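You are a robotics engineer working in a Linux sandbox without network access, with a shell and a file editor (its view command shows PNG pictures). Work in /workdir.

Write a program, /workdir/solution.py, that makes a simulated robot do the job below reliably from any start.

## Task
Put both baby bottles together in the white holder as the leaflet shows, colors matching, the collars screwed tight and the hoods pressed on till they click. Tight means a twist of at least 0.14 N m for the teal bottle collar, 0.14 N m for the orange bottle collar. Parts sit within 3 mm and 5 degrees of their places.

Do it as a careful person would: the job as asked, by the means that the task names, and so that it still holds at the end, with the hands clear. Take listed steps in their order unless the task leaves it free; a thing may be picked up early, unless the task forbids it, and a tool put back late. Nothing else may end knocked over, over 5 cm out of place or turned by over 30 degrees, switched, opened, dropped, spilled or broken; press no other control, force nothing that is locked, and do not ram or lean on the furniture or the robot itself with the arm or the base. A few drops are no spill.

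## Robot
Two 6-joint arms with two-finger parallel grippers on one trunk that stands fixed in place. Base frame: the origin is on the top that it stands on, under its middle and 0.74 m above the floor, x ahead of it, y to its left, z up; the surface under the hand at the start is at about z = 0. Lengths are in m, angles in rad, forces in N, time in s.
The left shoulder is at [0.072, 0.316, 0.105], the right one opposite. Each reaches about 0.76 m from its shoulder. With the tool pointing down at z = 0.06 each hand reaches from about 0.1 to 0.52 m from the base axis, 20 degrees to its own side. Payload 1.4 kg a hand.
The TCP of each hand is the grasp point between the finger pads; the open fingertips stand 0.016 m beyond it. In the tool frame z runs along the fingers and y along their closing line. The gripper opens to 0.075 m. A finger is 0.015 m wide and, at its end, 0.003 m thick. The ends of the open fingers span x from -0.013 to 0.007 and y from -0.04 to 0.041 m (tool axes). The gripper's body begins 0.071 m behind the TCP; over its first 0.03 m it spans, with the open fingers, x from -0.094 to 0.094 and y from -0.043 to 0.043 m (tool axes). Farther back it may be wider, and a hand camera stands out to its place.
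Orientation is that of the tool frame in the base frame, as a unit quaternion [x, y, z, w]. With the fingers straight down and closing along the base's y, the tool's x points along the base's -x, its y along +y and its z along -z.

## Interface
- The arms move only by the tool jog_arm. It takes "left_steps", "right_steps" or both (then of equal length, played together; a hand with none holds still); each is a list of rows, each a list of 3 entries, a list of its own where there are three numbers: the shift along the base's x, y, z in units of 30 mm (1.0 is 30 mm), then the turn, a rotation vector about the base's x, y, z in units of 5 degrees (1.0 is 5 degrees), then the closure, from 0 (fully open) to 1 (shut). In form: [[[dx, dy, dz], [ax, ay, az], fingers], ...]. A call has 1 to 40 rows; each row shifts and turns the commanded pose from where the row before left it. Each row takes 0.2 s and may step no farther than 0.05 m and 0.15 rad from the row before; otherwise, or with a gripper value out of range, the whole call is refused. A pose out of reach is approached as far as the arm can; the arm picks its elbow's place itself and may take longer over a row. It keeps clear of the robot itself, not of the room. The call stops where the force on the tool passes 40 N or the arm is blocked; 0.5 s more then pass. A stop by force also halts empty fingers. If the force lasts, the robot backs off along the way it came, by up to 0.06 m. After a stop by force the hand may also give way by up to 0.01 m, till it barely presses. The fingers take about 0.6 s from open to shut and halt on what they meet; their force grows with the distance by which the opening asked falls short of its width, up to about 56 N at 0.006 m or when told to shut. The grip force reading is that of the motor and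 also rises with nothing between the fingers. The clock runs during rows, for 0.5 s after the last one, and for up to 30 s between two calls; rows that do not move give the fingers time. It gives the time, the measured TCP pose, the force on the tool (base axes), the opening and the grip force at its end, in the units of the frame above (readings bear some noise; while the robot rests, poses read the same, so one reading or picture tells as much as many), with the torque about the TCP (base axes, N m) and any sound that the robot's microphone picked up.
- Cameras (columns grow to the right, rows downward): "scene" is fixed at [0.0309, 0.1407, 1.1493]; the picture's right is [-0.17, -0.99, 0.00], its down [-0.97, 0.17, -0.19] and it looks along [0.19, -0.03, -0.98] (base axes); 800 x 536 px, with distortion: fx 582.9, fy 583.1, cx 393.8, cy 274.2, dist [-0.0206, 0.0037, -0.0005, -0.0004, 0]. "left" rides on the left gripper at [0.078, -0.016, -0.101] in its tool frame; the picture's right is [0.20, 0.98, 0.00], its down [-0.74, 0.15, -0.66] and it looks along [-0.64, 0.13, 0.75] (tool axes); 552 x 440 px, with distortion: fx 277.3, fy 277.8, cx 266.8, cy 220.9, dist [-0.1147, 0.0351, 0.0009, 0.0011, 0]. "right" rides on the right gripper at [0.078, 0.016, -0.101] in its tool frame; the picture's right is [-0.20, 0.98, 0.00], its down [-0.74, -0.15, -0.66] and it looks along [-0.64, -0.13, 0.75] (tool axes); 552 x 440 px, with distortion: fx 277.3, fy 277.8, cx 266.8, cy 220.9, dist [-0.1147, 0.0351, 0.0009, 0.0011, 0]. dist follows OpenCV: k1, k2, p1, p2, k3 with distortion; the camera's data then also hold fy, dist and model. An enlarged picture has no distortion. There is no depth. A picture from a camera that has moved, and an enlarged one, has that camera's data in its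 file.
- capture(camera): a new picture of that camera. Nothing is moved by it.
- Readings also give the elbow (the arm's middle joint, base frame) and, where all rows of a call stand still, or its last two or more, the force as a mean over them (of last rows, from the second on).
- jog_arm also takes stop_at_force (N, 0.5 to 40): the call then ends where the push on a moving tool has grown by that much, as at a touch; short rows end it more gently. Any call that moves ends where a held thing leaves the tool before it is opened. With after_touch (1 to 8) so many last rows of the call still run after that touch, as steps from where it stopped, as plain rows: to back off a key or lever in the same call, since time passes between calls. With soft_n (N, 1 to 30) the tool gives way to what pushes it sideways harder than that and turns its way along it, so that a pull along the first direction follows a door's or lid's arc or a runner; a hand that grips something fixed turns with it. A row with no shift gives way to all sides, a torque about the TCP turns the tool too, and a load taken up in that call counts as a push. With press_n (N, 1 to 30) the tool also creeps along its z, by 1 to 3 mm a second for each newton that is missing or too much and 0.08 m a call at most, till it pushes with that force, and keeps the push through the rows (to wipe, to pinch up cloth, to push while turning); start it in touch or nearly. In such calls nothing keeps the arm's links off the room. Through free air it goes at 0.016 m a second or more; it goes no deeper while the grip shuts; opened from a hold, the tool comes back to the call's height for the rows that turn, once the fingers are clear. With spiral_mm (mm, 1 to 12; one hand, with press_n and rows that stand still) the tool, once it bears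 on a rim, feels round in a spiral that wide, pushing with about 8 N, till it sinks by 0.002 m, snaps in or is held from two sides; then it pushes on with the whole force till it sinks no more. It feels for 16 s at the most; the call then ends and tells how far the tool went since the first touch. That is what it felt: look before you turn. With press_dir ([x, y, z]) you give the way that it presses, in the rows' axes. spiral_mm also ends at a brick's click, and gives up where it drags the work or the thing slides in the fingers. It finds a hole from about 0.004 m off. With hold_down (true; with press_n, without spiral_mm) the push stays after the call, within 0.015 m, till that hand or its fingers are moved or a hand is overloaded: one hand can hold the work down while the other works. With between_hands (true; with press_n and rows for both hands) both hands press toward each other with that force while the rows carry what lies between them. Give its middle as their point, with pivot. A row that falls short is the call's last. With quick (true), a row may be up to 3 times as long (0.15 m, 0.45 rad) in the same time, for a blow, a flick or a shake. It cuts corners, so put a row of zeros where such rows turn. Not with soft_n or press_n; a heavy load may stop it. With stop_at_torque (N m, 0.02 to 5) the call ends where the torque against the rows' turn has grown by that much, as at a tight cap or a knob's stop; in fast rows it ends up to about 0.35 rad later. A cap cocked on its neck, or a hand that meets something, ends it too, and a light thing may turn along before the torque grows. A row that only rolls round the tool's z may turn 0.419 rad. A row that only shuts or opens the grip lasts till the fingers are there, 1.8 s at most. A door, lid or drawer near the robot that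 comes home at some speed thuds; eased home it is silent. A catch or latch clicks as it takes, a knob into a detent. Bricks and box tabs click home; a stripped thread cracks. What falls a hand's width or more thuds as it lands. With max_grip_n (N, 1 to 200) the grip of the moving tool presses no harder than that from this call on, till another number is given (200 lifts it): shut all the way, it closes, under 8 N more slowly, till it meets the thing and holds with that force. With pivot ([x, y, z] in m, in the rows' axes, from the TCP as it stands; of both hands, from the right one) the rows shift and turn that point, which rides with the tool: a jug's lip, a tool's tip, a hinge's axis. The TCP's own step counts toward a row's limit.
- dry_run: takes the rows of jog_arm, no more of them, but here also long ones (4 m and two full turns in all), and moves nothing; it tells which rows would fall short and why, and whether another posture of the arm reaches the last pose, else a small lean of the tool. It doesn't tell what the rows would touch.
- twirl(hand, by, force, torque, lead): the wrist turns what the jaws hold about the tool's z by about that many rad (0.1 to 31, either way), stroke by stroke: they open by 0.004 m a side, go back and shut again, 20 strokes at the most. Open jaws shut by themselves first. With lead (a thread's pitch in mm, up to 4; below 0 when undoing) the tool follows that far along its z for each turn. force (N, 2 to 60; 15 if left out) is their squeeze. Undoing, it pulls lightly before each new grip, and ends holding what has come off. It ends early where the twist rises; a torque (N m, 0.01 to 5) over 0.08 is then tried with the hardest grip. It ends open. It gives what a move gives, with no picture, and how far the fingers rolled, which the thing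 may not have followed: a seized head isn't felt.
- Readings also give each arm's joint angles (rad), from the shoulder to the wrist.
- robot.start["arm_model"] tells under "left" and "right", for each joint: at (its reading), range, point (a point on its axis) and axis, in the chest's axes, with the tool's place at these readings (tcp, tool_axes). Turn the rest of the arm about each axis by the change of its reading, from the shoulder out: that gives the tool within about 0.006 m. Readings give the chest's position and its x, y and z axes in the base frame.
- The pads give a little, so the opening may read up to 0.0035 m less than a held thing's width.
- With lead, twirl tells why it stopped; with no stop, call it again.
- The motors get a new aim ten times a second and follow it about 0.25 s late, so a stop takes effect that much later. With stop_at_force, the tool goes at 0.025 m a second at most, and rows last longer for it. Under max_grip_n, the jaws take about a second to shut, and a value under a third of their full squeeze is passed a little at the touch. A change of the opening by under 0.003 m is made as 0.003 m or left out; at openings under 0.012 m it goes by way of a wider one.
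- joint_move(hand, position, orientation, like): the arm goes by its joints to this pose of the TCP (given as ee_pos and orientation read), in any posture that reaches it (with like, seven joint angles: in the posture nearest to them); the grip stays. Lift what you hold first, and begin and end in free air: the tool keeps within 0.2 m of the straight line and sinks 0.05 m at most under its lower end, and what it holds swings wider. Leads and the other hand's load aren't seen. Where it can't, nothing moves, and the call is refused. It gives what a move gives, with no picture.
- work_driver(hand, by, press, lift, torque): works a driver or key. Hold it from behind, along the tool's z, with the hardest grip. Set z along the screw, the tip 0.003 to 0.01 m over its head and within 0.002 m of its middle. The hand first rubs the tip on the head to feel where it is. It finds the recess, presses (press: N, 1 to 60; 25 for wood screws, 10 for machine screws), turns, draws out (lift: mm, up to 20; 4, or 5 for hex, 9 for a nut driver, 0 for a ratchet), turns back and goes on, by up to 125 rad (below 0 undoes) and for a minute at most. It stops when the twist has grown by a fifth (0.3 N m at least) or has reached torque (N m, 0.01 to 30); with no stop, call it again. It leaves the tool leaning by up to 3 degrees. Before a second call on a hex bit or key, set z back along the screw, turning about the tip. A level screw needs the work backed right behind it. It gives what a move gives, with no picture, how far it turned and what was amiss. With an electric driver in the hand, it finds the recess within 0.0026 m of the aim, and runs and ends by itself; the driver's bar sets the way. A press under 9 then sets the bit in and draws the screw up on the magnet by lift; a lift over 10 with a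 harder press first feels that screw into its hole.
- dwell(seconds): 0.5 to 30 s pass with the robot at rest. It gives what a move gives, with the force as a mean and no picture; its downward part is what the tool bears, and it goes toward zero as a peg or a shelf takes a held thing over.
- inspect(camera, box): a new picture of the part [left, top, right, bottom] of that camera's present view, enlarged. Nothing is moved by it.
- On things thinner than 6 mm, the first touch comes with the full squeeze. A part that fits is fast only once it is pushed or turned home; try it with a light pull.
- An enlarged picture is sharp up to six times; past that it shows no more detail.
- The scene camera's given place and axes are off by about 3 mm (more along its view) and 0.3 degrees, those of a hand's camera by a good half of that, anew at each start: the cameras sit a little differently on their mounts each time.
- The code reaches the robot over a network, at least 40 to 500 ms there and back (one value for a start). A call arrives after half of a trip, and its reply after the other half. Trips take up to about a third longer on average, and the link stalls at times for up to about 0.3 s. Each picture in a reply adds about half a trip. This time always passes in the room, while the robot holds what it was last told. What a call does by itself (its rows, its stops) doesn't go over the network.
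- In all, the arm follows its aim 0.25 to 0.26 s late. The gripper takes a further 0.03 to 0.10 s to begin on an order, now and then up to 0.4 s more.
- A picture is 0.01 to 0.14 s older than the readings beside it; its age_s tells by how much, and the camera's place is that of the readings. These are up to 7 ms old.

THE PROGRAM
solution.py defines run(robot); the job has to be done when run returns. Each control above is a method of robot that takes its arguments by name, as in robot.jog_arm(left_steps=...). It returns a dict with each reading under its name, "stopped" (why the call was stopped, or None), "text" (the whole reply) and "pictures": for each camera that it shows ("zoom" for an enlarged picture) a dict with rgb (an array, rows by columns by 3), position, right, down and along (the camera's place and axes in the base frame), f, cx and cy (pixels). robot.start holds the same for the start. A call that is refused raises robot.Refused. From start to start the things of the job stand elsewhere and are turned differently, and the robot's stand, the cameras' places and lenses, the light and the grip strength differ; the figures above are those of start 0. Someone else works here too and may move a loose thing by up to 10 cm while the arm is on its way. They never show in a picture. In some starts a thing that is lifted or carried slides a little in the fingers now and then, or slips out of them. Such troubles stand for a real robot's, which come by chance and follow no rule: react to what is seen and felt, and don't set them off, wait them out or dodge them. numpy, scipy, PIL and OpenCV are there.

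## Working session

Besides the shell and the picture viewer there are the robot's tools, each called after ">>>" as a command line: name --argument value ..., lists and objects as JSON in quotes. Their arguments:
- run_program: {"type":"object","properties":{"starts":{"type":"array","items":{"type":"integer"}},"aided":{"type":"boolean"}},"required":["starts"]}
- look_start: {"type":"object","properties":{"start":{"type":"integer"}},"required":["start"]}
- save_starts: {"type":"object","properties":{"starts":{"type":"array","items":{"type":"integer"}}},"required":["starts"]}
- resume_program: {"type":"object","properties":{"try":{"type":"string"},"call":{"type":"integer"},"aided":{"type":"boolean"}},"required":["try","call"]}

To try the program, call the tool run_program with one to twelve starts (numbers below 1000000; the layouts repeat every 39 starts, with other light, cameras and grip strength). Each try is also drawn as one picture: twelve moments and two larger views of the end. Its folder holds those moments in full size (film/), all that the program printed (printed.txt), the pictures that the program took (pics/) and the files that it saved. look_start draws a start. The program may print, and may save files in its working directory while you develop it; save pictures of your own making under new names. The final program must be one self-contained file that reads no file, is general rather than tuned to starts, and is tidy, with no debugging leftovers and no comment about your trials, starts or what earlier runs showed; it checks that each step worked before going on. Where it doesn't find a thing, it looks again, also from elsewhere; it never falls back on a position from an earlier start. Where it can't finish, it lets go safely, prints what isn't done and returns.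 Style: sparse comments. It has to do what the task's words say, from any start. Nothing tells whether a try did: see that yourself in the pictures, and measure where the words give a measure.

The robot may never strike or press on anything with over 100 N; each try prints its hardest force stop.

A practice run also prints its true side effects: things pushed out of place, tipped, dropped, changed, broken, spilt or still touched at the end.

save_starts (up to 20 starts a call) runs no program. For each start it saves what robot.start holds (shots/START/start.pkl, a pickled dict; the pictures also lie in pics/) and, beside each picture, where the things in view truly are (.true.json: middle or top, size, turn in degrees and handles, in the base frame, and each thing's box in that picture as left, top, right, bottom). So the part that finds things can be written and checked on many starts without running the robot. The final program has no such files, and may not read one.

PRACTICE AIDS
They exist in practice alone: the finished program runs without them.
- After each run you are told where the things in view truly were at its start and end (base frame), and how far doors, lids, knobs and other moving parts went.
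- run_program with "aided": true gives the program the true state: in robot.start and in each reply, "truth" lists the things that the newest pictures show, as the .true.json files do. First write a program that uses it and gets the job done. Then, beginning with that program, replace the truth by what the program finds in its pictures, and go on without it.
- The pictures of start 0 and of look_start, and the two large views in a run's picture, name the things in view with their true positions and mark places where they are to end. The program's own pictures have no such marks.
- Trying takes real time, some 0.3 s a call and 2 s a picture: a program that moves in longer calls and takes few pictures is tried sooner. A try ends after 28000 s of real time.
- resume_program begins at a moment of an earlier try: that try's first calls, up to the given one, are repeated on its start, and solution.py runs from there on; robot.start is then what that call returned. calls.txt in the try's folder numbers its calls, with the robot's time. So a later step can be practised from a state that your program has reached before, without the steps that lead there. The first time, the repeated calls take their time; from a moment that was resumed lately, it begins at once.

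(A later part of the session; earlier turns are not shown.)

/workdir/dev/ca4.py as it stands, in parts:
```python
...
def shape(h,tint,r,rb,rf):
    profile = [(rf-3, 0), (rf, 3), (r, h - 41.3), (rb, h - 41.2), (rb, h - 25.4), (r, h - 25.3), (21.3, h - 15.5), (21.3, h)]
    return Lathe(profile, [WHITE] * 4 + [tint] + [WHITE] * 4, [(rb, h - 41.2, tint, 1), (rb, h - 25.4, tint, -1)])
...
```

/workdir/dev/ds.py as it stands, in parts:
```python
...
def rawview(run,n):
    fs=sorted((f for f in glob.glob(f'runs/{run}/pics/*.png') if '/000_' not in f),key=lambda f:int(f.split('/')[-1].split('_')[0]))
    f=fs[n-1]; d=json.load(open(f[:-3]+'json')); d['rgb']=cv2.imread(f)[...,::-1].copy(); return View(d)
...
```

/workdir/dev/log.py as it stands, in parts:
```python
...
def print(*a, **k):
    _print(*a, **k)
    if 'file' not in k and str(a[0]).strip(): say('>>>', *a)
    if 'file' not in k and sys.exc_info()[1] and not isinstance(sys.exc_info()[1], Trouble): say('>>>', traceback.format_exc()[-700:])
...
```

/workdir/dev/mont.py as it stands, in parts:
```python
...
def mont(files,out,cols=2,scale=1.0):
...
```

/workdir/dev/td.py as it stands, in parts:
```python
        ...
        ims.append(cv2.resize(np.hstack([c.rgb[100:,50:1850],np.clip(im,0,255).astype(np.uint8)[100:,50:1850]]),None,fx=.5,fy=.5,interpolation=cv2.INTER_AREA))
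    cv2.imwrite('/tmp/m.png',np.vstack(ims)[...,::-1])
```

>>> run_program --starts '[140,141,142,143,144,145,146,147,148]' --aided false

```text
start 140: the program ran to its end; ended at 1691 s after 796 calls; force stops 1, the hardest at 40 N; side effects: none; picture: runs/040_start140/film.png
truly, at the start (base frame, m): bottle holder middle [0.24, -0.065, 0.016], turned -14.0 degrees; tall baby bottle middle [0.177, 0.106, 0.07], turned -172.0 degrees; long vent tube middle [0.426, 0.353, 0.013], turned 22.0 degrees; wide teat middle [0.221, 0.37, 0.019], turned -154.0 degrees; short baby bottle middle [0.407, -0.107, 0.045], turned -159.0 degrees; short vent tube middle [0.548, 0.363, 0.013], turned 171.0 degrees; wide teat middle [0.325, 0.122, 0.025], turned 0.0 degrees; teal bottle collar middle [0.176, -0.374, 0.01], turned -151.0 degrees; teal bottle hood middle [0.327, -0.226, 0.024], turned 51.0 degrees; orange bottle collar middle [0.483, -0.324, 0.01], turned 45.0 degrees; orange bottle hood middle [0.187, -0.205, 0.024], turned -41.0 degrees; drying stand middle [0.339, 0.251, 0.023], turned -104.0 degrees; pink button rim middle [0.315, -0.54, 0.012], turned -90.0 degrees; blue button rim middle [0.245, -0.54, 0.012], turned -90.0 degrees; leaflet middle [0.579, -0.007, 0.133], turned -91.0 degrees
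truly, at the end (base frame, m): bottle holder middle [0.24, -0.065, 0.016], turned -14.0 degrees; tall baby bottle middle [0.189, -0.055, 0.076], turned -89.0 degrees; long vent tube middle [0.189, -0.054, 0.087], turned 101.0 degrees; short baby bottle middle [0.292, -0.078, 0.051], turned 173.0 degrees; short vent tube middle [0.292, -0.078, 0.062], turned -33.0 degrees; teal bottle collar middle [0.189, -0.055, 0.145], turned -48.0 degrees; teal bottle hood middle [0.189, -0.055, 0.17], turned 42.0 degrees; orange bottle collar middle [0.292, -0.078, 0.095], turned 69.0 degrees; orange bottle hood middle [0.292, -0.078, 0.12], turned -20.0 degrees; blue button rim middle [0.245, -0.54, 0.012], turned -90.0 degrees; pink button rim middle [0.315, -0.54, 0.012], turned -90.0 degrees; purple button rim middle [0.245, -0.61, 0.012], turned -90.0 degrees; red button rim middle [0.315, -0.61, 0.012], turned -90.0 degrees; orange button rim middle [0.385, -0.61, 0.012], turned -90.0 degrees; yellow button rim middle [0.245, -0.68, 0.012], turned -90.0 degrees; teal button rim middle [0.315, -0.68, 0.012], turned -90.0 degrees
Trouble: a part has been moved
Trouble: stopped on the way (stopped in row 17 (left hand): the force on the tool passed its limit at 40 N (the readings are from after the stop); the commanded pose is now the measured one)
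Trouble: the teat is not where it was
Trouble: no way to get the orange collar to its place
Both bottles are together.

start 141: the program ran to its end; ended at 1011 s after 579 calls; force stops 0; side effects: none; picture: runs/040_start141/film.png
truly, at the start (base frame, m): bottle holder middle [0.206, -0.022, 0.016], turned -42.0 degrees; tall baby bottle middle [0.324, 0.416, 0.07], turned 160.0 degrees; long vent tube middle [0.255, 0.317, 0.013], turned -110.0 degrees; wide teat middle [0.589, 0.312, 0.019], turned 74.0 degrees; short baby bottle middle [0.324, 0.528, 0.045], turned -168.0 degrees; short vent tube middle [0.205, 0.16, 0.013], turned 154.0 degrees; wide teat middle [0.294, 0.172, 0.019], turned 10.0 degrees; teal bottle collar middle [0.399, -0.163, 0.01], turned -179.0 degrees; teal bottle hood middle [0.407, -0.34, 0.024], turned -140.0 degrees; orange bottle collar middle [0.268, -0.343, 0.01], turned -60.0 degrees; orange bottle hood middle [0.374, -0.038, 0.024], turned 159.0 degrees; pink button rim middle [0.315, -0.49, 0.012], turned -90.0 degrees; blue button rim middle [0.245, -0.49, 0.012], turned -90.0 degrees; orange button rim middle [0.385, -0.56, 0.012], turned -90.0 degrees; red button rim middle [0.315, -0.56, 0.012], turned -90.0 degrees; drying stand middle [0.41, 0.285, 0.023], turned -90.0 degrees
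truly, at the end (base frame, m): bottle holder middle [0.205, -0.022, 0.016], turned -43.0 degrees; tall baby bottle middle [0.165, 0.013, 0.076], turned 10.0 degrees; long vent tube middle [0.165, 0.013, 0.087], turned -59.0 degrees; short baby bottle middle [0.243, -0.06, 0.051], turned -176.0 degrees; teal bottle collar middle [0.165, 0.013, 0.145], turned 85.0 degrees; teal bottle hood middle [0.165, 0.013, 0.17], turned -135.0 degrees; orange bottle collar middle [0.243, -0.06, 0.095], turned 32.0 degrees; orange bottle hood middle [0.243, -0.06, 0.12], turned -163.0 degrees; blue button rim middle [0.245, -0.49, 0.012], turned -90.0 degrees; pink button rim middle [0.315, -0.49, 0.012], turned -90.0 degrees; purple button rim middle [0.245, -0.56, 0.012], turned -90.0 degrees; red button rim middle [0.315, -0.56, 0.012], turned -90.0 degrees; orange button rim middle [0.385, -0.56, 0.012], turned -90.0 degrees; yellow button rim middle [0.245, -0.63, 0.012], turned -90.0 degrees; teal button rim middle [0.315, -0.63, 0.012], turned -90.0 degrees; green button rim middle [0.385, -0.63, 0.012], turned -90.0 degrees
Both bottles are together.

start 142: the program ran to its end; ended at 958 s after 595 calls; force stops 0; side effects: none; picture: runs/040_start142/film.png
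truly, at the start (base frame, m): bottle holder middle [0.36, 0.067, 0.016], turned 170.0 degrees; tall baby bottle middle [0.529, 0.364, 0.07], turned 90.0 degrees; long vent tube middle [0.342, 0.255, 0.013], turned 174.0 degrees; wide teat middle [0.232, 0.387, 0.019], turned -75.0 degrees; short baby bottle middle [0.275, 0.219, 0.045], turned -168.0 degrees; short vent tube middle [0.172, 0.256, 0.013], turned 26.0 degrees; wide teat middle [0.443, 0.487, 0.019], turned -65.0 degrees; teal bottle collar middle [0.288, -0.291, 0.01], turned 57.0 degrees; teal bottle hood middle [0.106, -0.042, 0.024], turned 89.0 degrees; orange bottle collar middle [0.442, -0.053, 0.01], turned 5.0 degrees; orange bottle hood middle [0.357, -0.076, 0.024], turned 34.0 degrees; pink button rim middle [0.315, -0.49, 0.012], turned -90.0 degrees; orange button rim middle [0.385, -0.56, 0.012], turned -90.0 degrees; drying stand middle [0.41, 0.285, 0.023], turned -90.0 degrees; leaflet middle [0.604, 0.05, 0.133], turned -90.0 degrees
truly, at the end (base frame, m): bottle holder middle [0.36, 0.068, 0.016], turned 170.0 degrees; tall baby bottle middle [0.409, 0.059, 0.076], turned 161.0 degrees; long vent tube middle [0.409, 0.059, 0.087], turned 148.0 degrees; short baby bottle middle [0.308, 0.076, 0.051], turned 124.0 degrees; teal bottle collar middle [0.409, 0.059, 0.145], turned -71.0 degrees; teal bottle hood middle [0.409, 0.059, 0.17], turned -11.0 degrees; orange bottle collar middle [0.308, 0.076, 0.095], turned -49.0 degrees; orange bottle hood middle [0.308, 0.076, 0.12], turned 4.0 degrees; blue button rim middle [0.245, -0.49, 0.012], turned -90.0 degrees; pink button rim middle [0.315, -0.49, 0.012], turned -90.0 degrees; drying stand middle [0.41, 0.285, 0.023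], turned -90.0 degrees
Both bottles are together.

start 143: the program ran to its end; ended at 885 s after 533 calls; force stops 0; side effects: none; picture: runs/040_start143/film.png
truly, at the start (base frame, m): bottle holder middle [0.315, 0.16, 0.016], turned 88.0 degrees; tall baby bottle middle [0.191, 0.308, 0.07], turned 163.0 degrees; long vent tube middle [0.421, 0.667, 0.013], turned 37.0 degrees; wide teat middle [0.178, 0.58, 0.019], turned -178.0 degrees; short baby bottle middle [0.267, 0.419, 0.045], turned 122.0 degrees; short vent tube middle [0.457, 0.23, 0.013], turned 10.0 degrees; wide teat middle [0.182, 0.196, 0.019], turned -123.0 degrees; teal bottle collar middle [0.166, 0.004, 0.01], turned 1.0 degrees; teal bottle hood middle [0.144, -0.185, 0.024], turned -52.0 degrees; orange bottle collar middle [0.249, -0.07, 0.01], turned 85.0 degrees; orange bottle hood middle [0.416, -0.029, 0.024], turned -7.0 degrees; pink button rim middle [0.315, -0.34, 0.012], turned -90.0 degrees; orange button rim middle [0.385, -0.41, 0.012], turned -90.0 degrees; red button rim middle [0.315, -0.41, 0.012], turned -90.0 degrees; drying stand middle [0.41, 0.435, 0.023], turned -90.0 degrees; blue button rim middle [0.245, -0.34, 0.012], turned -90.0 degrees
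truly, at the end (base frame, m): bottle holder middle [0.315, 0.16, 0.016], turned 88.0 degrees; tall baby bottle middle [0.312, 0.109, 0.076], turned -24.0 degrees; long vent tube middle [0.312, 0.109, 0.087], turned -10.0 degrees; short baby bottle middle [0.317, 0.213, 0.051], turned -13.0 degrees; teal bottle collar middle [0.312, 0.109, 0.145], turned 167.0 degrees; teal bottle hood middle [0.312, 0.109, 0.17], turned 37.0 degrees; orange bottle collar middle [0.317, 0.213, 0.095], turned -70.0 degrees; orange bottle hood middle [0.317, 0.213, 0.12], turned 43.0 degrees; yellow button rim middle [0.245, -0.48, 0.012], turned -90.0 degrees; purple button rim middle [0.245, -0.41, 0.012], turned -90.0 degrees; teal button rim middle [0.315, -0.48, 0.012], turned -90.0 degrees; red button rim middle [0.315, -0.41, 0.012], turned -90.0 degrees; blue button rim middle [0.245, -0.34, 0.012], turned -90.0 degrees; pink button rim middle [0.315, -0.34, 0.012], turned -90.0 degrees; green button rim middle [0.385, -0.48, 0.012], turned -90.0 degrees; orange button rim middle [0.385, -0.41, 0.012], turned -90.0 degrees
Both bottles are together.

start 144: the program ran to its end; ended at 942 s after 570 calls; force stops 0; side effects: none; picture: runs/040_start144/film.png
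truly, at the start (base frame, m): bottle holder middle [0.136, 0.083, 0.016], turned -77.0 degrees; tall baby bottle middle [0.289, 0.491, 0.07], turned 75.0 degrees; long vent tube middle [0.45, 0.232, 0.016], turned 180.0 degrees; wide teat middle [0.442, 0.035, 0.019], turned -142.0 degrees; short baby bottle middle [0.335, 0.048, 0.045], turned 21.0 degrees; short vent tube middle [0.292, 0.394, 0.013], turned -11.0 degrees; wide teat middle [0.446, -0.04, 0.019], turned 170.0 degrees; teal bottle collar middle [0.41, -0.207, 0.01], turned 16.0 degrees; teal bottle hood middle [0.364, -0.096, 0.024], turned 76.0 degrees; orange bottle collar middle [0.255, -0.037, 0.01], turned -4.0 degrees; orange bottle hood middle [0.239, -0.326, 0.024], turned 101.0 degrees; drying stand middle [0.447, 0.37, 0.023], turned -91.0 degrees; pink button rim middle [0.315, -0.44, 0.012], turned -90.0 degrees; blue button rim middle [0.245, -0.44, 0.012], turned -90.0 degrees; orange button rim middle [0.385, -0.51, 0.012], turned -90.0 degrees; red button rim middle [0.315, -0.51, 0.012], turned -90.0 degrees
truly, at the end (base frame, m): bottle holder middle [0.136, 0.083, 0.016], turned -78.0 degrees; tall baby bottle middle [0.125, 0.133, 0.076], turned 32.0 degrees; long vent tube middle [0.126, 0.133, 0.087], turned 109.0 degrees; short baby bottle middle [0.147, 0.033, 0.051], turned 132.0 degrees; teal bottle collar middle [0.125, 0.133, 0.145], turned 52.0 degrees; teal bottle hood middle [0.125, 0.133, 0.17], turned 66.0 degrees; orange bottle collar middle [0.147, 0.033, 0.095], turned 128.0 degrees; orange bottle hood middle [0.147, 0.033, 0.12], turned -128.0 degrees; blue button rim middle [0.245, -0.44, 0.012], turned -90.0 degrees; purple button rim middle [0.245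, -0.51, 0.012], turned -90.0 degrees; pink button rim middle [0.315, -0.44, 0.012], turned -90.0 degrees; red button rim middle [0.315, -0.51, 0.012], turned -90.0 degrees; yellow button rim middle [0.245, -0.58, 0.012], turned -90.0 degrees; teal button rim middle [0.315, -0.58, 0.012], turned -90.0 degrees; orange button rim middle [0.385, -0.51, 0.012], turned -90.0 degrees; green button rim middle [0.385, -0.58, 0.012], turned -90.0 degrees
Both bottles are together.

start 145: the program ran to its end; ended at 948 s after 575 calls; force stops 0; side effects: none; picture: runs/040_start145/film.png
truly, at the start (base frame, m): bottle holder middle [0.29, 0.075, 0.016], turned -90.0 degrees; tall baby bottle middle [0.595, 0.354, 0.07], turned 23.0 degrees; long vent tube middle [0.333, 0.24, 0.017], turned 106.0 degrees; wide teat middle [0.195, 0.386, 0.019], turned -129.0 degrees; short baby bottle middle [0.101, 0.12, 0.045], turned -66.0 degrees; short vent tube middle [0.186, 0.271, 0.013], turned -140.0 degrees; wide teat middle [0.484, 0.353, 0.019], turned -166.0 degrees; teal bottle hood middle [0.429, 0.065, 0.024], turned -9.0 degrees; orange bottle collar middle [0.249, -0.328, 0.01], turned -49.0 degrees; orange bottle hood middle [0.129, -0.059, 0.024], turned -87.0 degrees; drying stand middle [0.41, 0.285, 0.023], turned -90.0 degrees; pink button rim middle [0.315, -0.49, 0.012], turned -90.0 degrees; orange button rim middle [0.385, -0.56, 0.012], turned -90.0 degrees; leaflet middle [0.604, 0.05, 0.133], turned -90.0 degrees
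truly, at the end (base frame, m): bottle holder middle [0.29, 0.074, 0.016], turned -90.0 degrees; tall baby bottle middle [0.289, 0.126, 0.076], turned 56.0 degrees; long vent tube middle [0.29, 0.126, 0.087], turned 107.0 degrees; short baby bottle middle [0.29, 0.022, 0.051], turned 7.0 degrees; short vent tube middle [0.29, 0.022, 0.062], turned 177.0 degrees; teal bottle collar middle [0.289, 0.126, 0.145], turned 86.0 degrees; teal bottle hood middle [0.289, 0.126, 0.17], turned -39.0 degrees; orange bottle collar middle [0.29, 0.022, 0.095], turned -147.0 degrees; orange bottle hood middle [0.29, 0.022, 0.12], turned 171.0 degrees; green button rim middle [0.385, -0.63, 0.012], turned -90.0 degrees; drying stand middle [0.41, 0.285, 0.023], turned -90.0 degrees
Both bottles are together.

start 146: the program ran to its end; ended at 1399 s after 757 calls; force stops 0; side effects: none; picture: runs/040_start146/film.png
truly, at the start (base frame, m): bottle holder middle [0.295, 0.0, 0.016], turned -90.0 degrees; tall baby bottle middle [0.515, 0.304, 0.07], turned 81.0 degrees; long vent tube middle [0.307, 0.231, 0.013], turned -25.0 degrees; wide teat middle [0.191, 0.272, 0.019], turned -156.0 degrees; short baby bottle middle [0.2, 0.178, 0.045], turned -98.0 degrees; short vent tube middle [0.445, 0.179, 0.017], turned -97.0 degrees; wide teat middle [0.281, -0.206, 0.019], turned 121.0 degrees; teal bottle collar middle [0.373, -0.19, 0.01], turned -124.0 degrees; teal bottle hood middle [0.43, -0.289, 0.024], turned -23.0 degrees; orange bottle collar middle [0.165, -0.016, 0.01], turned -132.0 degrees; orange bottle hood middle [0.189, -0.346, 0.024], turned 86.0 degrees; drying stand middle [0.41, 0.235, 0.023], turned -90.0 degrees; orange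 button rim middle [0.385, -0.61, 0.012], turned -90.0 degrees; red button rim middle [0.315, -0.61, 0.012], turned -90.0 degrees; leaflet middle [0.604, 0.0, 0.133], turned -90.0 degrees; purple button rim middle [0.245, -0.61, 0.012], turned -90.0 degrees
truly, at the end (base frame, m): bottle holder middle [0.296, 0.0, 0.016], turned -90.0 degrees; tall baby bottle middle [0.296, 0.049, 0.076], turned -105.0 degrees; long vent tube middle [0.296, 0.049, 0.087], turned -80.0 degrees; short baby bottle middle [0.296, -0.054, 0.051], turned -6.0 degrees; short vent tube middle [0.297, -0.054, 0.062], turned -120.0 degrees; teal bottle collar middle [0.296, 0.049, 0.145], turned 84.0 degrees; teal bottle hood middle [0.296, 0.049, 0.17], turned 96.0 degrees; orange bottle collar middle [0.296, -0.054, 0.095], turned -61.0 degrees; orange bottle hood middle [0.296, -0.054, 0.12], turned -143.0 degrees; blue button rim middle [0.245, -0.54, 0.012], turned -90.0 degrees; pink button rim middle [0.315, -0.54, 0.012], turned -90.0 degrees; purple button rim middle [0.245, -0.61, 0.012], turned -90.0 degrees; red button rim middle [0.315, -0.61, 0.012], turned -90.0 degrees; orange button rim middle [0.385, -0.61, 0.012], turned -90.0 degrees; yellow button rim middle [0.245, -0.68, 0.012], turned -90.0 degrees; teal button rim middle [0.315, -0.68, 0.012], turned -90.0 degrees
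Trouble: a part has been moved
Both bottles are together.

start 147: the program ran to its end; ended at 1064 s after 623 calls; force stops 0; side effects: none; picture: runs/040_start147/film.png
truly, at the start (base frame, m): bottle holder middle [0.181, -0.004, 0.016], turned -117.0 degrees; tall baby bottle middle [0.624, 0.281, 0.07], turned -153.0 degrees; long vent tube middle [0.221, 0.433, 0.013], turned 67.0 degrees; wide teat middle [0.364, 0.001, 0.019], turned -78.0 degrees; short baby bottle middle [0.275, 0.208, 0.045], turned 125.0 degrees; short vent tube middle [0.44, 0.049, 0.013], turned 74.0 degrees; wide teat middle [0.156, 0.228, 0.019], turned -64.0 degrees; teal bottle collar middle [0.288, -0.181, 0.01], turned -122.0 degrees; teal bottle hood middle [0.43, -0.209, 0.024], turned 85.0 degrees; orange bottle collar middle [0.39, -0.094, 0.01], turned 117.0 degrees; orange bottle hood middle [0.132, -0.187, 0.024], turned 67.0 degrees; drying stand middle [0.41, 0.235, 0.023], turned -90.0 degrees; pink button rim middle [0.315, -0.54, 0.012], turned -90.0 degrees; blue button rim middle [0.245, -0.54, 0.012], turned -90.0 degrees; orange button rim middle [0.385, -0.61, 0.012], turned -90.0 degrees; red button rim middle [0.315, -0.61, 0.012], turned -90.0 degrees
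truly, at the end (base frame, m): bottle holder middle [0.181, -0.003, 0.016], turned -117.0 degrees; tall baby bottle middle [0.204, 0.044, 0.076], turned 53.0 degrees; long vent tube middle [0.205, 0.044, 0.087], turned -121.0 degrees; short baby bottle middle [0.156, -0.049, 0.051], turned -110.0 degrees; short vent tube middle [0.156, -0.048, 0.062], turned 7.0 degrees; teal bottle collar middle [0.204, 0.044, 0.145], turned 171.0 degrees; teal bottle hood middle [0.204, 0.044, 0.17], turned 48.0 degrees; orange bottle collar middle [0.156, -0.049, 0.095], turned -41.0 degrees; orange bottle hood middle [0.156, -0.049, 0.12], turned 116.0 degrees; blue button rim middle [0.245, -0.54, 0.012], turned -90.0 degrees; pink button rim middle [0.315, -0.54, 0.012], turned -90.0 degrees; purple button rim middle [0.245, -0.61, 0.012], turned -90.0 degrees; red button rim middle [0.315, -0.61, 0.012], turned -90.0 degrees; orange button rim middle [0.385, -0.61, 0.012], turned -90.0 degrees; yellow button rim middle [0.245, -0.68, 0.012], turned -90.0 degrees; drying stand middle [0.41, 0.235, 0.023], turned -90.0 degrees
Trouble: the teal hood is not where it was
Both bottles are together.

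start 148: the program ran to its end; ended at 1389 s after 691 calls; force stops 0; side effects: none; picture: runs/040_start148/film.png
truly, at the start (base frame, m): bottle holder middle [0.356, -0.147, 0.016], turned 148.0 degrees; tall baby bottle middle [0.185, -0.029, 0.07], turned -8.0 degrees; long vent tube middle [0.372, 0.148, 0.013], turned -176.0 degrees; wide teat middle [0.254, 0.328, 0.019], turned 159.0 degrees; short baby bottle middle [0.181, 0.097, 0.045], turned -37.0 degrees; short vent tube middle [0.279, 0.002, 0.013], turned 90.0 degrees; wide teat middle [0.406, 0.39, 0.012], turned -22.0 degrees; teal bottle collar middle [0.321, -0.447, 0.01], turned -27.0 degrees; teal bottle hood middle [0.178, -0.187, 0.024], turned 144.0 degrees; orange bottle collar middle [0.204, -0.358, 0.01], turned 71.0 degrees; orange bottle hood middle [0.309, -0.335, 0.024], turned -82.0 degrees; drying stand middle [0.436, 0.153, 0.023], turned -90.0 degrees; leaflet middle [0.598, -0.158, 0.133], turned -88.0 degrees
truly, at the end (base frame, m): bottle holder middle [0.355, -0.148, 0.016], turned 148.0 degrees; tall baby bottle middle [0.399, -0.174, 0.076], turned -161.0 degrees; long vent tube middle [0.399, -0.174, 0.087], turned -70.0 degrees; short baby bottle middle [0.312, -0.12, 0.051], turned 98.0 degrees; teal bottle collar middle [0.399, -0.174, 0.145], turned -11.0 degrees; teal bottle hood middle [0.399, -0.174, 0.17], turned 174.0 degrees; blue button rim middle [0.245, -0.64, 0.012], turned -90.0 degrees; pink button rim middle [0.315, -0.64, 0.012], turned -90.0 degrees; purple button rim middle [0.245, -0.71, 0.012], turned -90.0 degrees; red button rim middle [0.315, -0.71, 0.012], turned -90.0 degrees; orange button rim middle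 [0.385, -0.71, 0.012], turned -90.0 degrees
Trouble: the teat is not where it was
Trouble: the teat does not go down
Both bottles are together.
```

View /workdir/runs/040_start148/film.png

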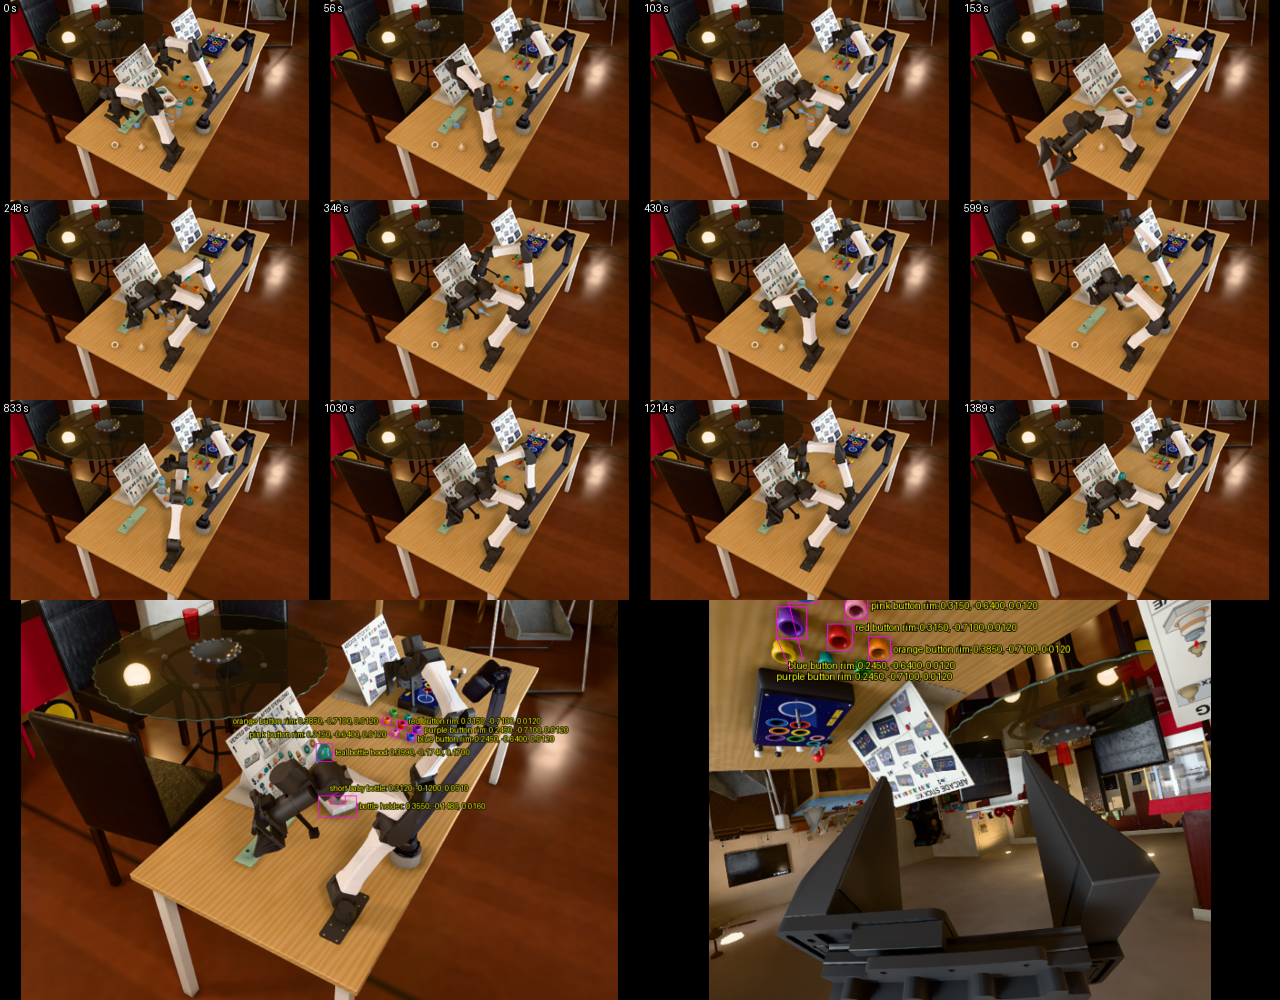

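View /workdir/runs/040_start140/film.png

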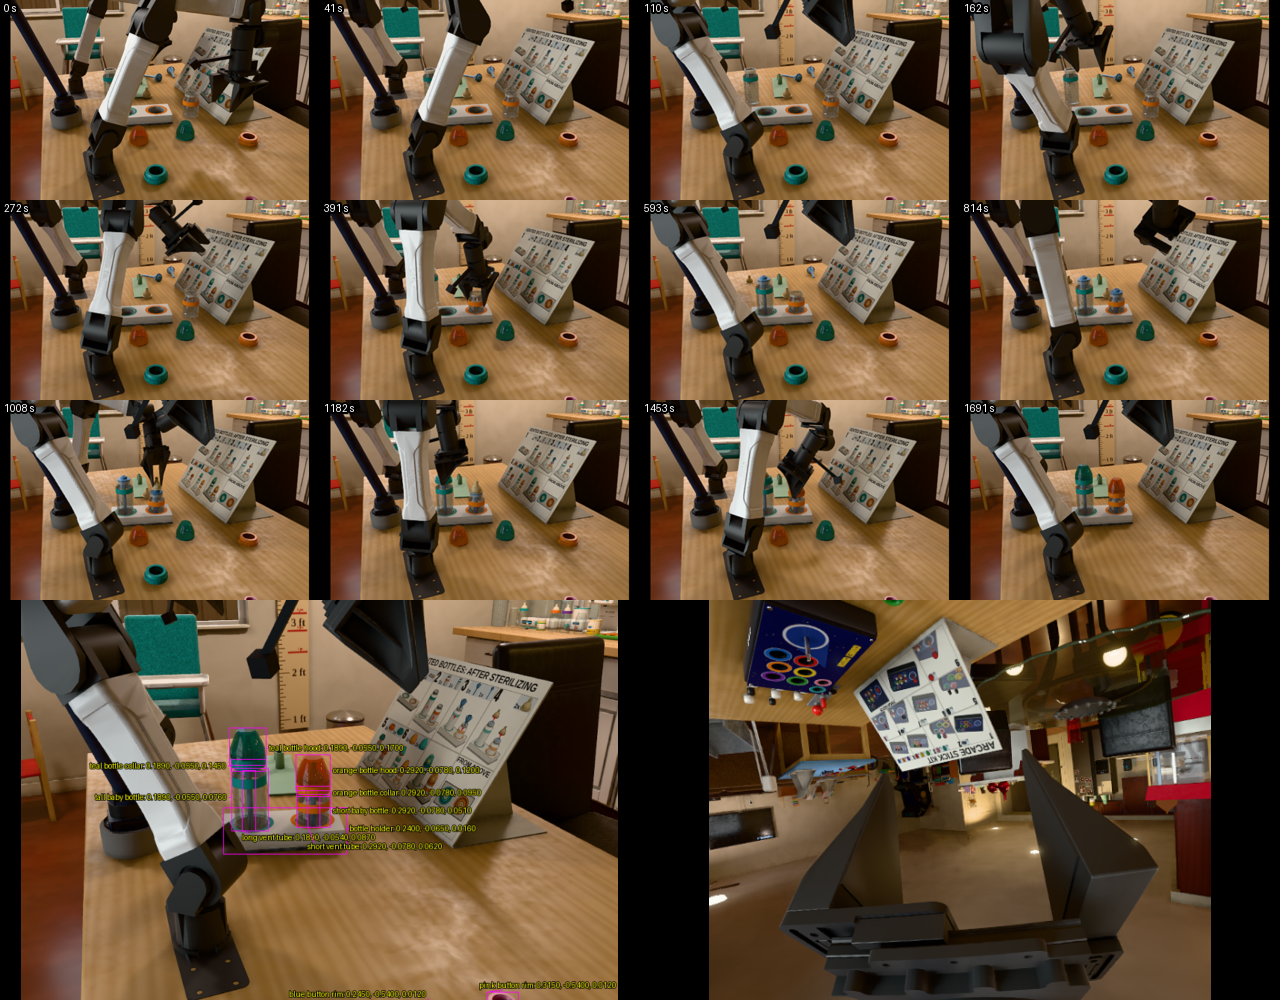

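```bash
cd /workdir && ls runs/040_start140 && ls runs/040_start140/pics | wc -l && ls runs/040_start140/film && head -5 runs/040_start140/calls.txt | cut -c1-300; grep -n -i "stop" runs/040_start140/calls.txt | cut -c1-300
```

```text
calls.txt
film
film.png
pics
printed.txt
solution.py
464
00_0s.png
01_41s.png
02_110s.png
03_162s.png
04_272s.png
05_391s.png
06_593s.png
07_814s.png
08_1008s.png
09_1182s.png
10_1453s.png
11_1691s.png
1 1.0 s jog_arm
2 2.2 s jog_arm
3 5.8 s jog_arm
4 9.4 s jog_arm
5 12.0 s jog_arm
```

```bash
cd /workdir && ls runs/040_start148/pics | grep png | tail -8; ls runs/040_start140/pics | grep png | tr '\n' ' ' | cut -c1-4500; cat dev/mont.py
```

```text
698_zoom.png
699_zoom.png
708_zoom.png
711_zoom.png
715_zoom.png
722_zoom.png
726_zoom.png
730_zoom.png
000_left.png 000_right.png 000_scene.png 009_zoom.png 010_zoom.png 011_zoom.png 012_zoom.png 013_zoom.png 019_zoom.png 020_zoom.png 021_zoom.png 022_zoom.png 027_zoom.png 028_zoom.png 029_zoom.png 030_zoom.png 034_zoom.png 038_zoom.png 042_zoom.png 046_zoom.png 050_zoom.png 054_zoom.png 058_zoom.png 064_zoom.png 068_zoom.png 072_zoom.png 076_zoom.png 080_zoom.png 084_zoom.png 087_zoom.png 088_zoom.png 089_zoom.png 090_zoom.png 091_zoom.png 095_zoom.png 096_zoom.png 097_zoom.png 098_zoom.png 102_zoom.png 103_zoom.png 104_zoom.png 105_zoom.png 110_zoom.png 111_zoom.png 113_zoom.png 116_zoom.png 117_zoom.png 119_zoom.png 124_zoom.png 125_zoom.png 126_zoom.png 131_zoom.png 132_zoom.png 133_zoom.png 138_zoom.png 139_zoom.png 140_zoom.png 145_zoom.png 151_zoom.png 152_zoom.png 162_zoom.png 165_zoom.png 166_zoom.png 170_zoom.png 171_zoom.png 179_zoom.png 183_zoom.png 188_zoom.png 190_zoom.png 196_zoom.png 197_zoom.png 201_zoom.png 202_zoom.png 203_zoom.png 204_zoom.png 209_zoom.png 210_zoom.png 211_zoom.png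 212_zoom.png 215_zoom.png 216_zoom.png 217_zoom.png 218_zoom.png 224_zoom.png 225_zoom.png 234_zoom.png 238_zoom.png 239_zoom.png 243_zoom.png 244_zoom.png 251_zoom.png 256_zoom.png 261_zoom.png 262_zoom.png 272_zoom.png 275_zoom.png 276_left.png 277_zoom.png 281_zoom.png 287_zoom.png 292_zoom.png 295_zoom.png 305_zoom.png 306_zoom.png 311_zoom.png 312_zoom.png 324_zoom.png 327_zoom.png 337_zoom.png 340_zoom.png 341_zoom.png 352_zoom.png 356_zoom.png 357_left.png 358_zoom.png 362_zoom.png 369_zoom.png 373_zoom.png 378_zoom.png 386_zoom.png 387_zoom.png 390_zoom.png 391_zoom.png 392_zoom.png 393_zoom.png 397_zoom.png 398_zoom.png 399_zoom.png 400_zoom.png 403_zoom.png 404_zoom.png 405_zoom.png 406_zoom.png 411_zoom.png 412_zoom.png 416_zoom.png 417_zoom.png 418_zoom.png 422_zoom.png 423_zoom.png 424_zoom.png 427_zoom.png 428_zoom.png 429_zoom.png 433_zoom.png 437_zoom.png 438_zoom.png 439_zoom.png 443_zoom.png 447_zoom.png 448_zoom.png 450_zoom.png 453_zoom.png 454_zoom.png 458_zoom.png 461_zoom.png 464_zoom.png 465_zoom.png 467_zoom.png 471_zoom.png 472_zoom.png 473_zoom.png 477_zoom.png 478_zoom.png 479_zoom.png 483_zoom.png 484_zoom.png 485_zoom.png 490_zoom.png 495_zoom.png 496_zoom.png 507_zoom.png 511_zoom.png 515_zoom.png 521_zoom.png 525_zoom.png 530_zoom.png 531_zoom.png 542_zoom.png 545_zoom.png 550_zoom.png 555_zoom.png 559_zoom.png 563_zoom.png 564_zoom.png 574_zoom.png 577_zoom.png 582_zoom.png 589_zoom.png 593_zoom.png 597_zoom.png 643_zoom.png 648_zoom.png 649_zoom.png 652_zoom.png 653_zoom.png 654_zoom.png 655_zoom.png 658_zoom.png 659_zoom.png 660_zoom.png 661_zoom.png 664_zoom.png 666_zoom.png 667_zoom.png 668_zoom.png 672_zoom.png 676_zoom.png 677_zoom.png 686_zoom.png 689_zoom.png 693_zoom.png 699_zoom.png 704_zoom.png 708_zoom.png 754_zoom.png 760_zoom.png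 761_zoom.png 771_zoom.png 774_zoom.png 778_zoom.png 785_zoom.png 789_zoom.png 794_zoom.png 812_zoom.png 813_zoom.png 822_zoom.png 825_zoom.png 829_zoom.png 835_zoom.png 839_zoom.png 843_zoom.png 
import sys,cv2,numpy as np
def mont(files,out,cols=2,scale=1.0):
    ims=[cv2.imread(f) if isinstance(f,str) else f for f in files]
    if scale!=1: ims=[cv2.resize(i,None,fx=scale,fy=scale,interpolation=cv2.INTER_AREA) for i in ims]
    while len(ims)%cols: ims.append(np.zeros((2,2,3),np.uint8))
    rows=[]
    for k in range(0,len(ims),cols):
        r=ims[k:k+cols];H=max(i.shape[0] for i in r)
        rows.append(np.hstack([cv2.copyMakeBorder(i,0,H-i.shape[0],0,2,0) for i in r]))
    W=max(r.shape[1] for r in rows)
    cv2.imwrite(out,np.vstack([cv2.copyMakeBorder(r,0,2,0,W-r.shape[1],0) for r in rows]))
if __name__=='__main__':
    mont(sys.argv[4:],sys.argv[1],int(sys.argv[2]),float(sys.argv[3]))
```

```bash
cd /workdir && awk '{printf "%s:%s:%s ", $1, $2, substr($4,1,3)}' runs/040_start140/calls.txt | cut -c3000-8000; cat runs/040_start140/pics/$(ls runs/040_start140/pics | grep json | sed -n 100p)
```

```text
:526.1:jog 227:528.0:jog 228:529.3:jog 229:530.5:jog 230:531.6:jog 231:534.4:jog 232:536.6:jog 233:538.2:dwe 234:538.6:ins 235:545.4:jog 236:546.9:dwe 237:547.4:ins 238:548.2:cap 239:548.9:ins 240:550.3:jog 241:553.1:jog 242:554.7:dwe 243:555.3:ins 244:557.0:jog 245:558.2:jog 246:559.4:jog 247:560.5:jog 248:562.1:dwe 249:562.6:ins 250:564.2:jog 251:566.2:jog 252:567.8:dwe 253:568.2:ins 254:573.5:jog 255:575.1:dwe 256:575.5:ins 257:578.5:jog 258:579.7:jog 259:584.1:jog 260:585.5:jog 261:586.7:jog 262:592.7:jog 263:595.4:jog 264:596.9:dwe 265:597.4:ins 266:598.1:ins 267:602.5:jog 268:603.9:jog 269:607.7:jog 270:609.3:dwe 271:609.8:ins 272:610.6:ins 273:612.4:jog 274:614.4:jog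 275:615.6:jog 276:616.8:jog 277:617.9:jog 278:619.2:jog 279:620.4:jog 280:623.0:jog 281:625.2:jog 282:626.7:dwe 283:627.2:ins 284:632.4:jog 285:634.0:dwe 286:634.5:ins 287:636.2:jog 288:637.4:jog 289:638.5:jog 290:639.8:jog 291:641.3:jog 292:643.5:jog 293:645.1:jog 294:648.6:jog 295:650.2:dwe 296:650.6:ins 297:652.2:jog 298:653.8:dwe 299:654.3:ins 300:655.1:ins 301:656.8:jog 302:658.8:jog 303:660.0:jog 304:661.1:jog 305:662.4:jog 306:663.5:jog 307:666.8:jog 308:668.9:jog 309:670.5:dwe 310:671.0:ins 311:680.4:jog 312:683.2:jog 313:684.7:dwe 314:685.3:ins 315:686.1:cap 316:686.9:ins 317:688.5:jog 318:691.3:jog 319:692.8:dwe 320:693.3:ins 321:695.0:jog 322:696.2:jog 323:697.3:jog 324:698.7:jog 325:700.2:dwe 326:700.6:ins 327:702.4:jog 328:704.3:jog 329:705.9:dwe 330:706.4:ins 331:713.0:jog 332:714.4:jog 333:719.6:jog 334:721.2:dwe 335:721.7:ins 336:723.4:jog 337:724.8:jog 338:726.0:jog 339:731.6:jog 340:732.9:jog 341:734.5:dwe 342:735.0:ins 343:735.8:ins 344:737.5:jog 345:739.3:dwe 346:739.7:ins 347:740.5:ins 348:741.2:ins 349:742.0:ins 350:743.5:jog 351:746.5:jog 352:748.0:dwe 353:748.6:ins 354:749.3:ins 355:750.0:ins 356:750.8:ins 357:754.9:jog 358:756.5:dwe 359:757.0:ins 360:757.8:ins 361:758.5:ins 362:759.2:ins 363:765.8:jog 364:772.3:jog 365:773.8:dwe 366:774.3:ins 367:776.1:ins 368:782.9:jog 369:787.6:jog 370:789.1:dwe 371:789.7:ins 372:791.9:ins 373:792.7:ins 374:794.8:jog 375:797.6:jog 376:799.2:dwe 377:799.6:ins 378:801.9:ins 379:802.8:ins 380:806.1:jog 381:807.7:dwe 382:808.1:ins 383:810.6:ins 384:811.4:ins 385:814.5:jog 386:816.0:dwe 387:816.5:ins 388:822.2:jog 389:827.8:jog 390:829.3:dwe 391:829.8:ins 392:833.0:ins 393:833.8:ins 394:840.1:jog 395:845.0:jog 396:846.5:dwe 397:847.0:ins 398:849.7:jog 399:854.8:jog 400:856.4:dwe 401:856.8:ins 402:859.3:ins 403:860.1:ins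 404:864.7:jog 405:866.3:dwe 406:866.8:ins 407:869.1:ins 408:876.6:jog 409:880.5:jog 410:882.2:dwe 411:882.6:ins 412:890.4:jog 413:891.9:dwe 414:892.4:ins 415:899.5:jog 416:901.1:dwe 417:901.5:ins 418:904.5:ins 419:905.4:ins 420:910.0:jog 421:915.2:jog 422:916.8:dwe 423:917.2:ins 424:919.2:ins 425:920.1:ins 426:926.2:jog 427:930.8:jog 428:932.4:dwe 429:932.9:ins 430:935.1:ins 431:936.0:ins 432:941.5:jog 433:946.4:jog 434:947.9:dwe 435:948.4:ins 436:951.0:ins 437:951.9:ins 438:957.6:jog 439:960.3:jog 440:961.9:dwe 441:962.3:ins 442:966.1:jog 443:967.5:jog 444:972.2:jog 445:973.8:dwe 446:974.3:ins 447:975.2:ins 448:976.9:jog 449:978.9:jog 450:980.0:jog 451:981.2:jog 452:982.4:jog 453:985.3:jog 454:987.0:dwe 455:988.7:dwe 456:990.8:jog 457:992.4:dwe 458:992.9:ins 459:994.4:jog 460:1001.4:jog 461:1003.0:dwe 462:1003.4:ins 463:1005.1:jog 464:1006.2:jog 465:1007.8:dwe 466:1008.3:ins 467:1010.0:jog 468:1011.1:jog 469:1013.1:jog 470:1014.6:dwe 471:1015.1:ins 472:1016.9:jog 473:1019.0:jog 474:1020.6:dwe 475:1021.1:ins 476:1027.8:jog 477:1029.1:jog 478:1034.8:jog 479:1036.3:dwe 480:1036.8:ins 481:1037.7:ins 482:1039.4:jog 483:1041.4:jog 484:1042.6:jog 485:1043.7:jog 486:1045.0:jog 487:1047.5:jog 488:1049.2:dwe 489:1050.8:dwe 490:1053.0:jog 491:1054.5:dwe 492:1055.0:ins 493:1059.4:jog 494:1061.0:dwe 495:1061.5:ins 496:1063.3:jog 497:1064.5:jog 498:1066.0:dwe 499:1066.5:ins 500:1068.2:jog 501:1069.4:jog 502:1071.1:jog 503:1072.7:dwe 504:1073.2:ins 505:1074.9:jog 506:1077.1:jog 507:1078.7:dwe 508:1079.1:ins 509:1083.6:jog 510:1088.0:jog 511:1089.6:dwe 512:1090.0:ins 513:1090.9:ins 514:1092.5:jog 515:1094.2:jog 516:1095.4:jog 517:1096.6:jog 518:1097.7:jog 519:1098.9:jog 520:1101.5:jog 521:1103.5:jog 522:1105.1:dwe 523:1105.5:ins 524:1110.9:jog 525:1112.5:dwe 526:1113.0:ins 527:1114.8:jog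 528:1116.8:jog 529:1118.4:dwe 530:1118.9:ins 531:1121.2:jog 532:1122.3:jog 533:1123.6:jog 534:1124.8:jog 535:1126.0:jog 536:1127.6:dwe 537:1128.0:ins 538:1129.8:jog 539:1131.8:jog 540:1133.4:dwe 541:1133.8:ins 542:1135.7:jog 543:1137.9:jog 544:1139.4:dwe 545:1139.9:ins 546:1142.5:jog 547:1143.7:jog 548:1144.8:jog 549:1149.0:jog 550:1151.2:jog 551:1153.0:jog 552:1160.8:jog 553:1162.6:jog 554:1164.0:jog 555:1170.2:jog 556:1172.1:jog 557:1173.9:jog 558:1181.7:jog 559:1183.5:jog 560:1184.9:jog 561:1191.2:jog 562:1193.2:jog 563:1195.0:jog 564:1202.8:jog 565:1204.7:jog 566:1206.1:jog 567:1212.2:jog 568:1214.2:jog 569:1216.1:jog 570:1223.8:jog 571:1225.6:jog 572:1227.0:jog 573:1233.2:jog 574:1235.2:jog 575
{"position": [0.1966, 0.0562, 0.0808], "right": [0.9555, -0.1428, -0.2582], "down": [0.2918, 0.5867, 0.7554], "along": [0.0437, -0.7971, 0.6023], "f": 399.6, "cx": 133.9, "cy": 350.4, "age_s": 0.037}
```

```bash
cd /workdir && cat > pv <<'E'
#!/usr/bin/env python
# ./pv RUN cols width first last  -> /tmp/m.png of the program's own pictures
import sys, glob, os, cv2, numpy as np
sys.path.insert(0, 'dev'); from mont import mont
run, cols, w, a, b = sys.argv[1], *map(int, sys.argv[2:6])
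ims = []
for f in sorted(glob.glob(f'runs/{run}/pics/*.png')):
    n = int(os.path.basename(f).split('_')[0])
    if a <= n <= b:
        im = cv2.imread(f); k = w / max(im.shape[:2]); im = cv2.resize(im, None, fx=k, fy=k, interpolation=cv2.INTER_AREA)
        cv2.putText(im, str(n), (3, 14), 0, 0.5, (0, 255, 255), 1); ims.append(im)
mont(ims, '/tmp/m.png', cols)
E
chmod +x pv; ./pv 040_start148 4 300 708 730; cp /tmp/m.png /tmp/m1.png; ./pv 040_start140 5 300 215 262; awk '{printf "%s:%s:%s ", $1, $2, substr($4,1,3)}' runs/040_start140/calls.txt | cut -c2000-3000
```

```text
og 155:411.4:dwe 156:411.9:ins 157:412.8:ins 158:414.8:jog 159:416.0:jog 160:420.7:jog 161:423.3:jog 162:424.9:dwe 163:425.4:ins 164:426.2:ins 165:428.1:jog 166:429.3:jog 167:430.9:dwe 168:431.3:ins 169:432.1:ins 170:432.9:ins 171:433.6:ins 172:435.1:jog 173:438.2:jog 174:439.7:dwe 175:440.2:ins 176:440.9:ins 177:441.6:ins 178:442.3:ins 179:446.8:jog 180:448.4:dwe 181:448.9:ins 182:449.6:ins 183:450.3:ins 184:451.1:ins 185:457.0:jog 186:458.6:jog 187:463.8:jog 188:465.4:dwe 189:465.9:ins 190:466.7:ins 191:468.7:jog 192:470.7:jog 193:471.8:jog 194:473.0:jog 195:474.2:jog 196:477.0:jog 197:479.1:jog 198:480.7:dwe 199:481.1:ins 200:484.6:jog 201:486.1:dwe 202:486.6:ins 203:487.5:ins 204:489.3:jog 205:490.7:jog 206:492.2:dwe 207:492.7:ins 208:493.6:ins 209:495.1:jog 210:496.8:jog 211:498.1:jog 212:499.3:jog 213:500.8:jog 214:502.4:dwe 215:502.8:ins 216:504.6:jog 217:506.8:jog 218:508.3:dwe 219:508.8:ins 220:515.2:jog 221:516.6:jog 222:521.4:jog 223:523.0:dwe 224:523.5:ins 225:524.2:ins 226:
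```

View /tmp/m1.png

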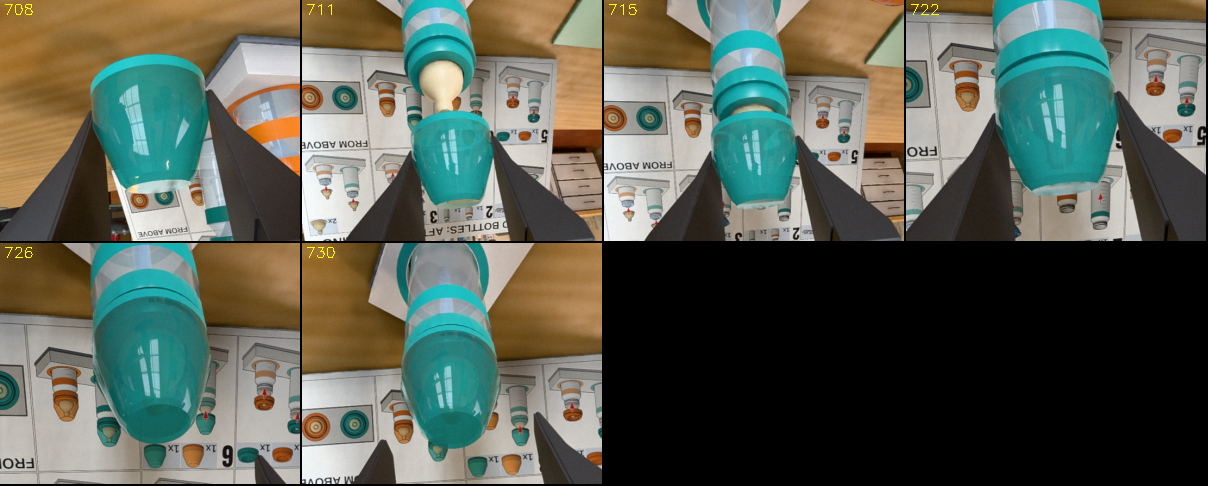

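View /tmp/m.png

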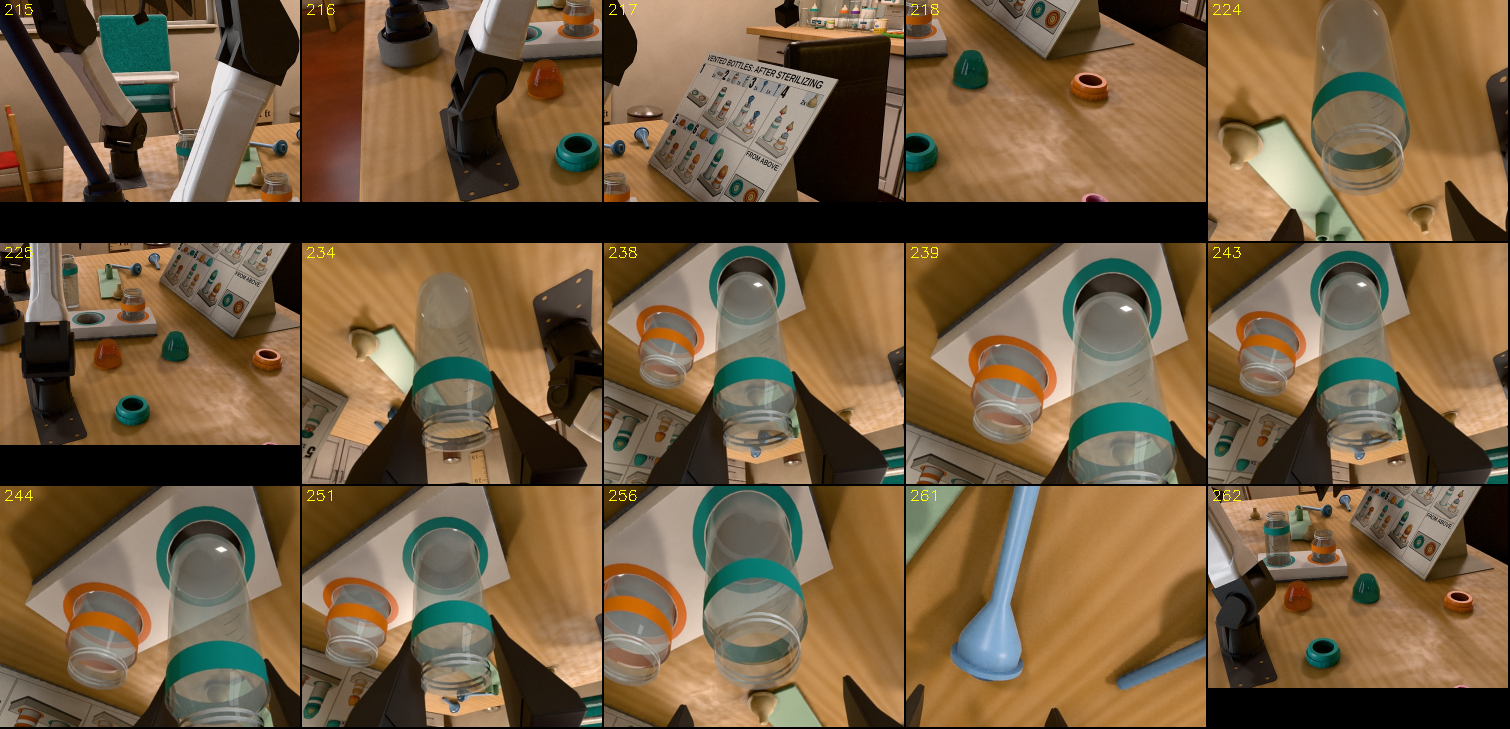

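```bash
cd /workdir && ./pv 040_start148 4 300 660 699; cp /tmp/m.png /tmp/m1.png; ./pv 040_start140 5 300 281 312; cat > solution.py <<'E'
def run(robot):
    s = robot.start
    print({k: v for k, v in s.items() if k not in ('pictures', 'truth', 'text', 'arm_model')})
    robot.capture(camera='scene'); robot.capture(camera='left')
E
```

```text
(no output)
```

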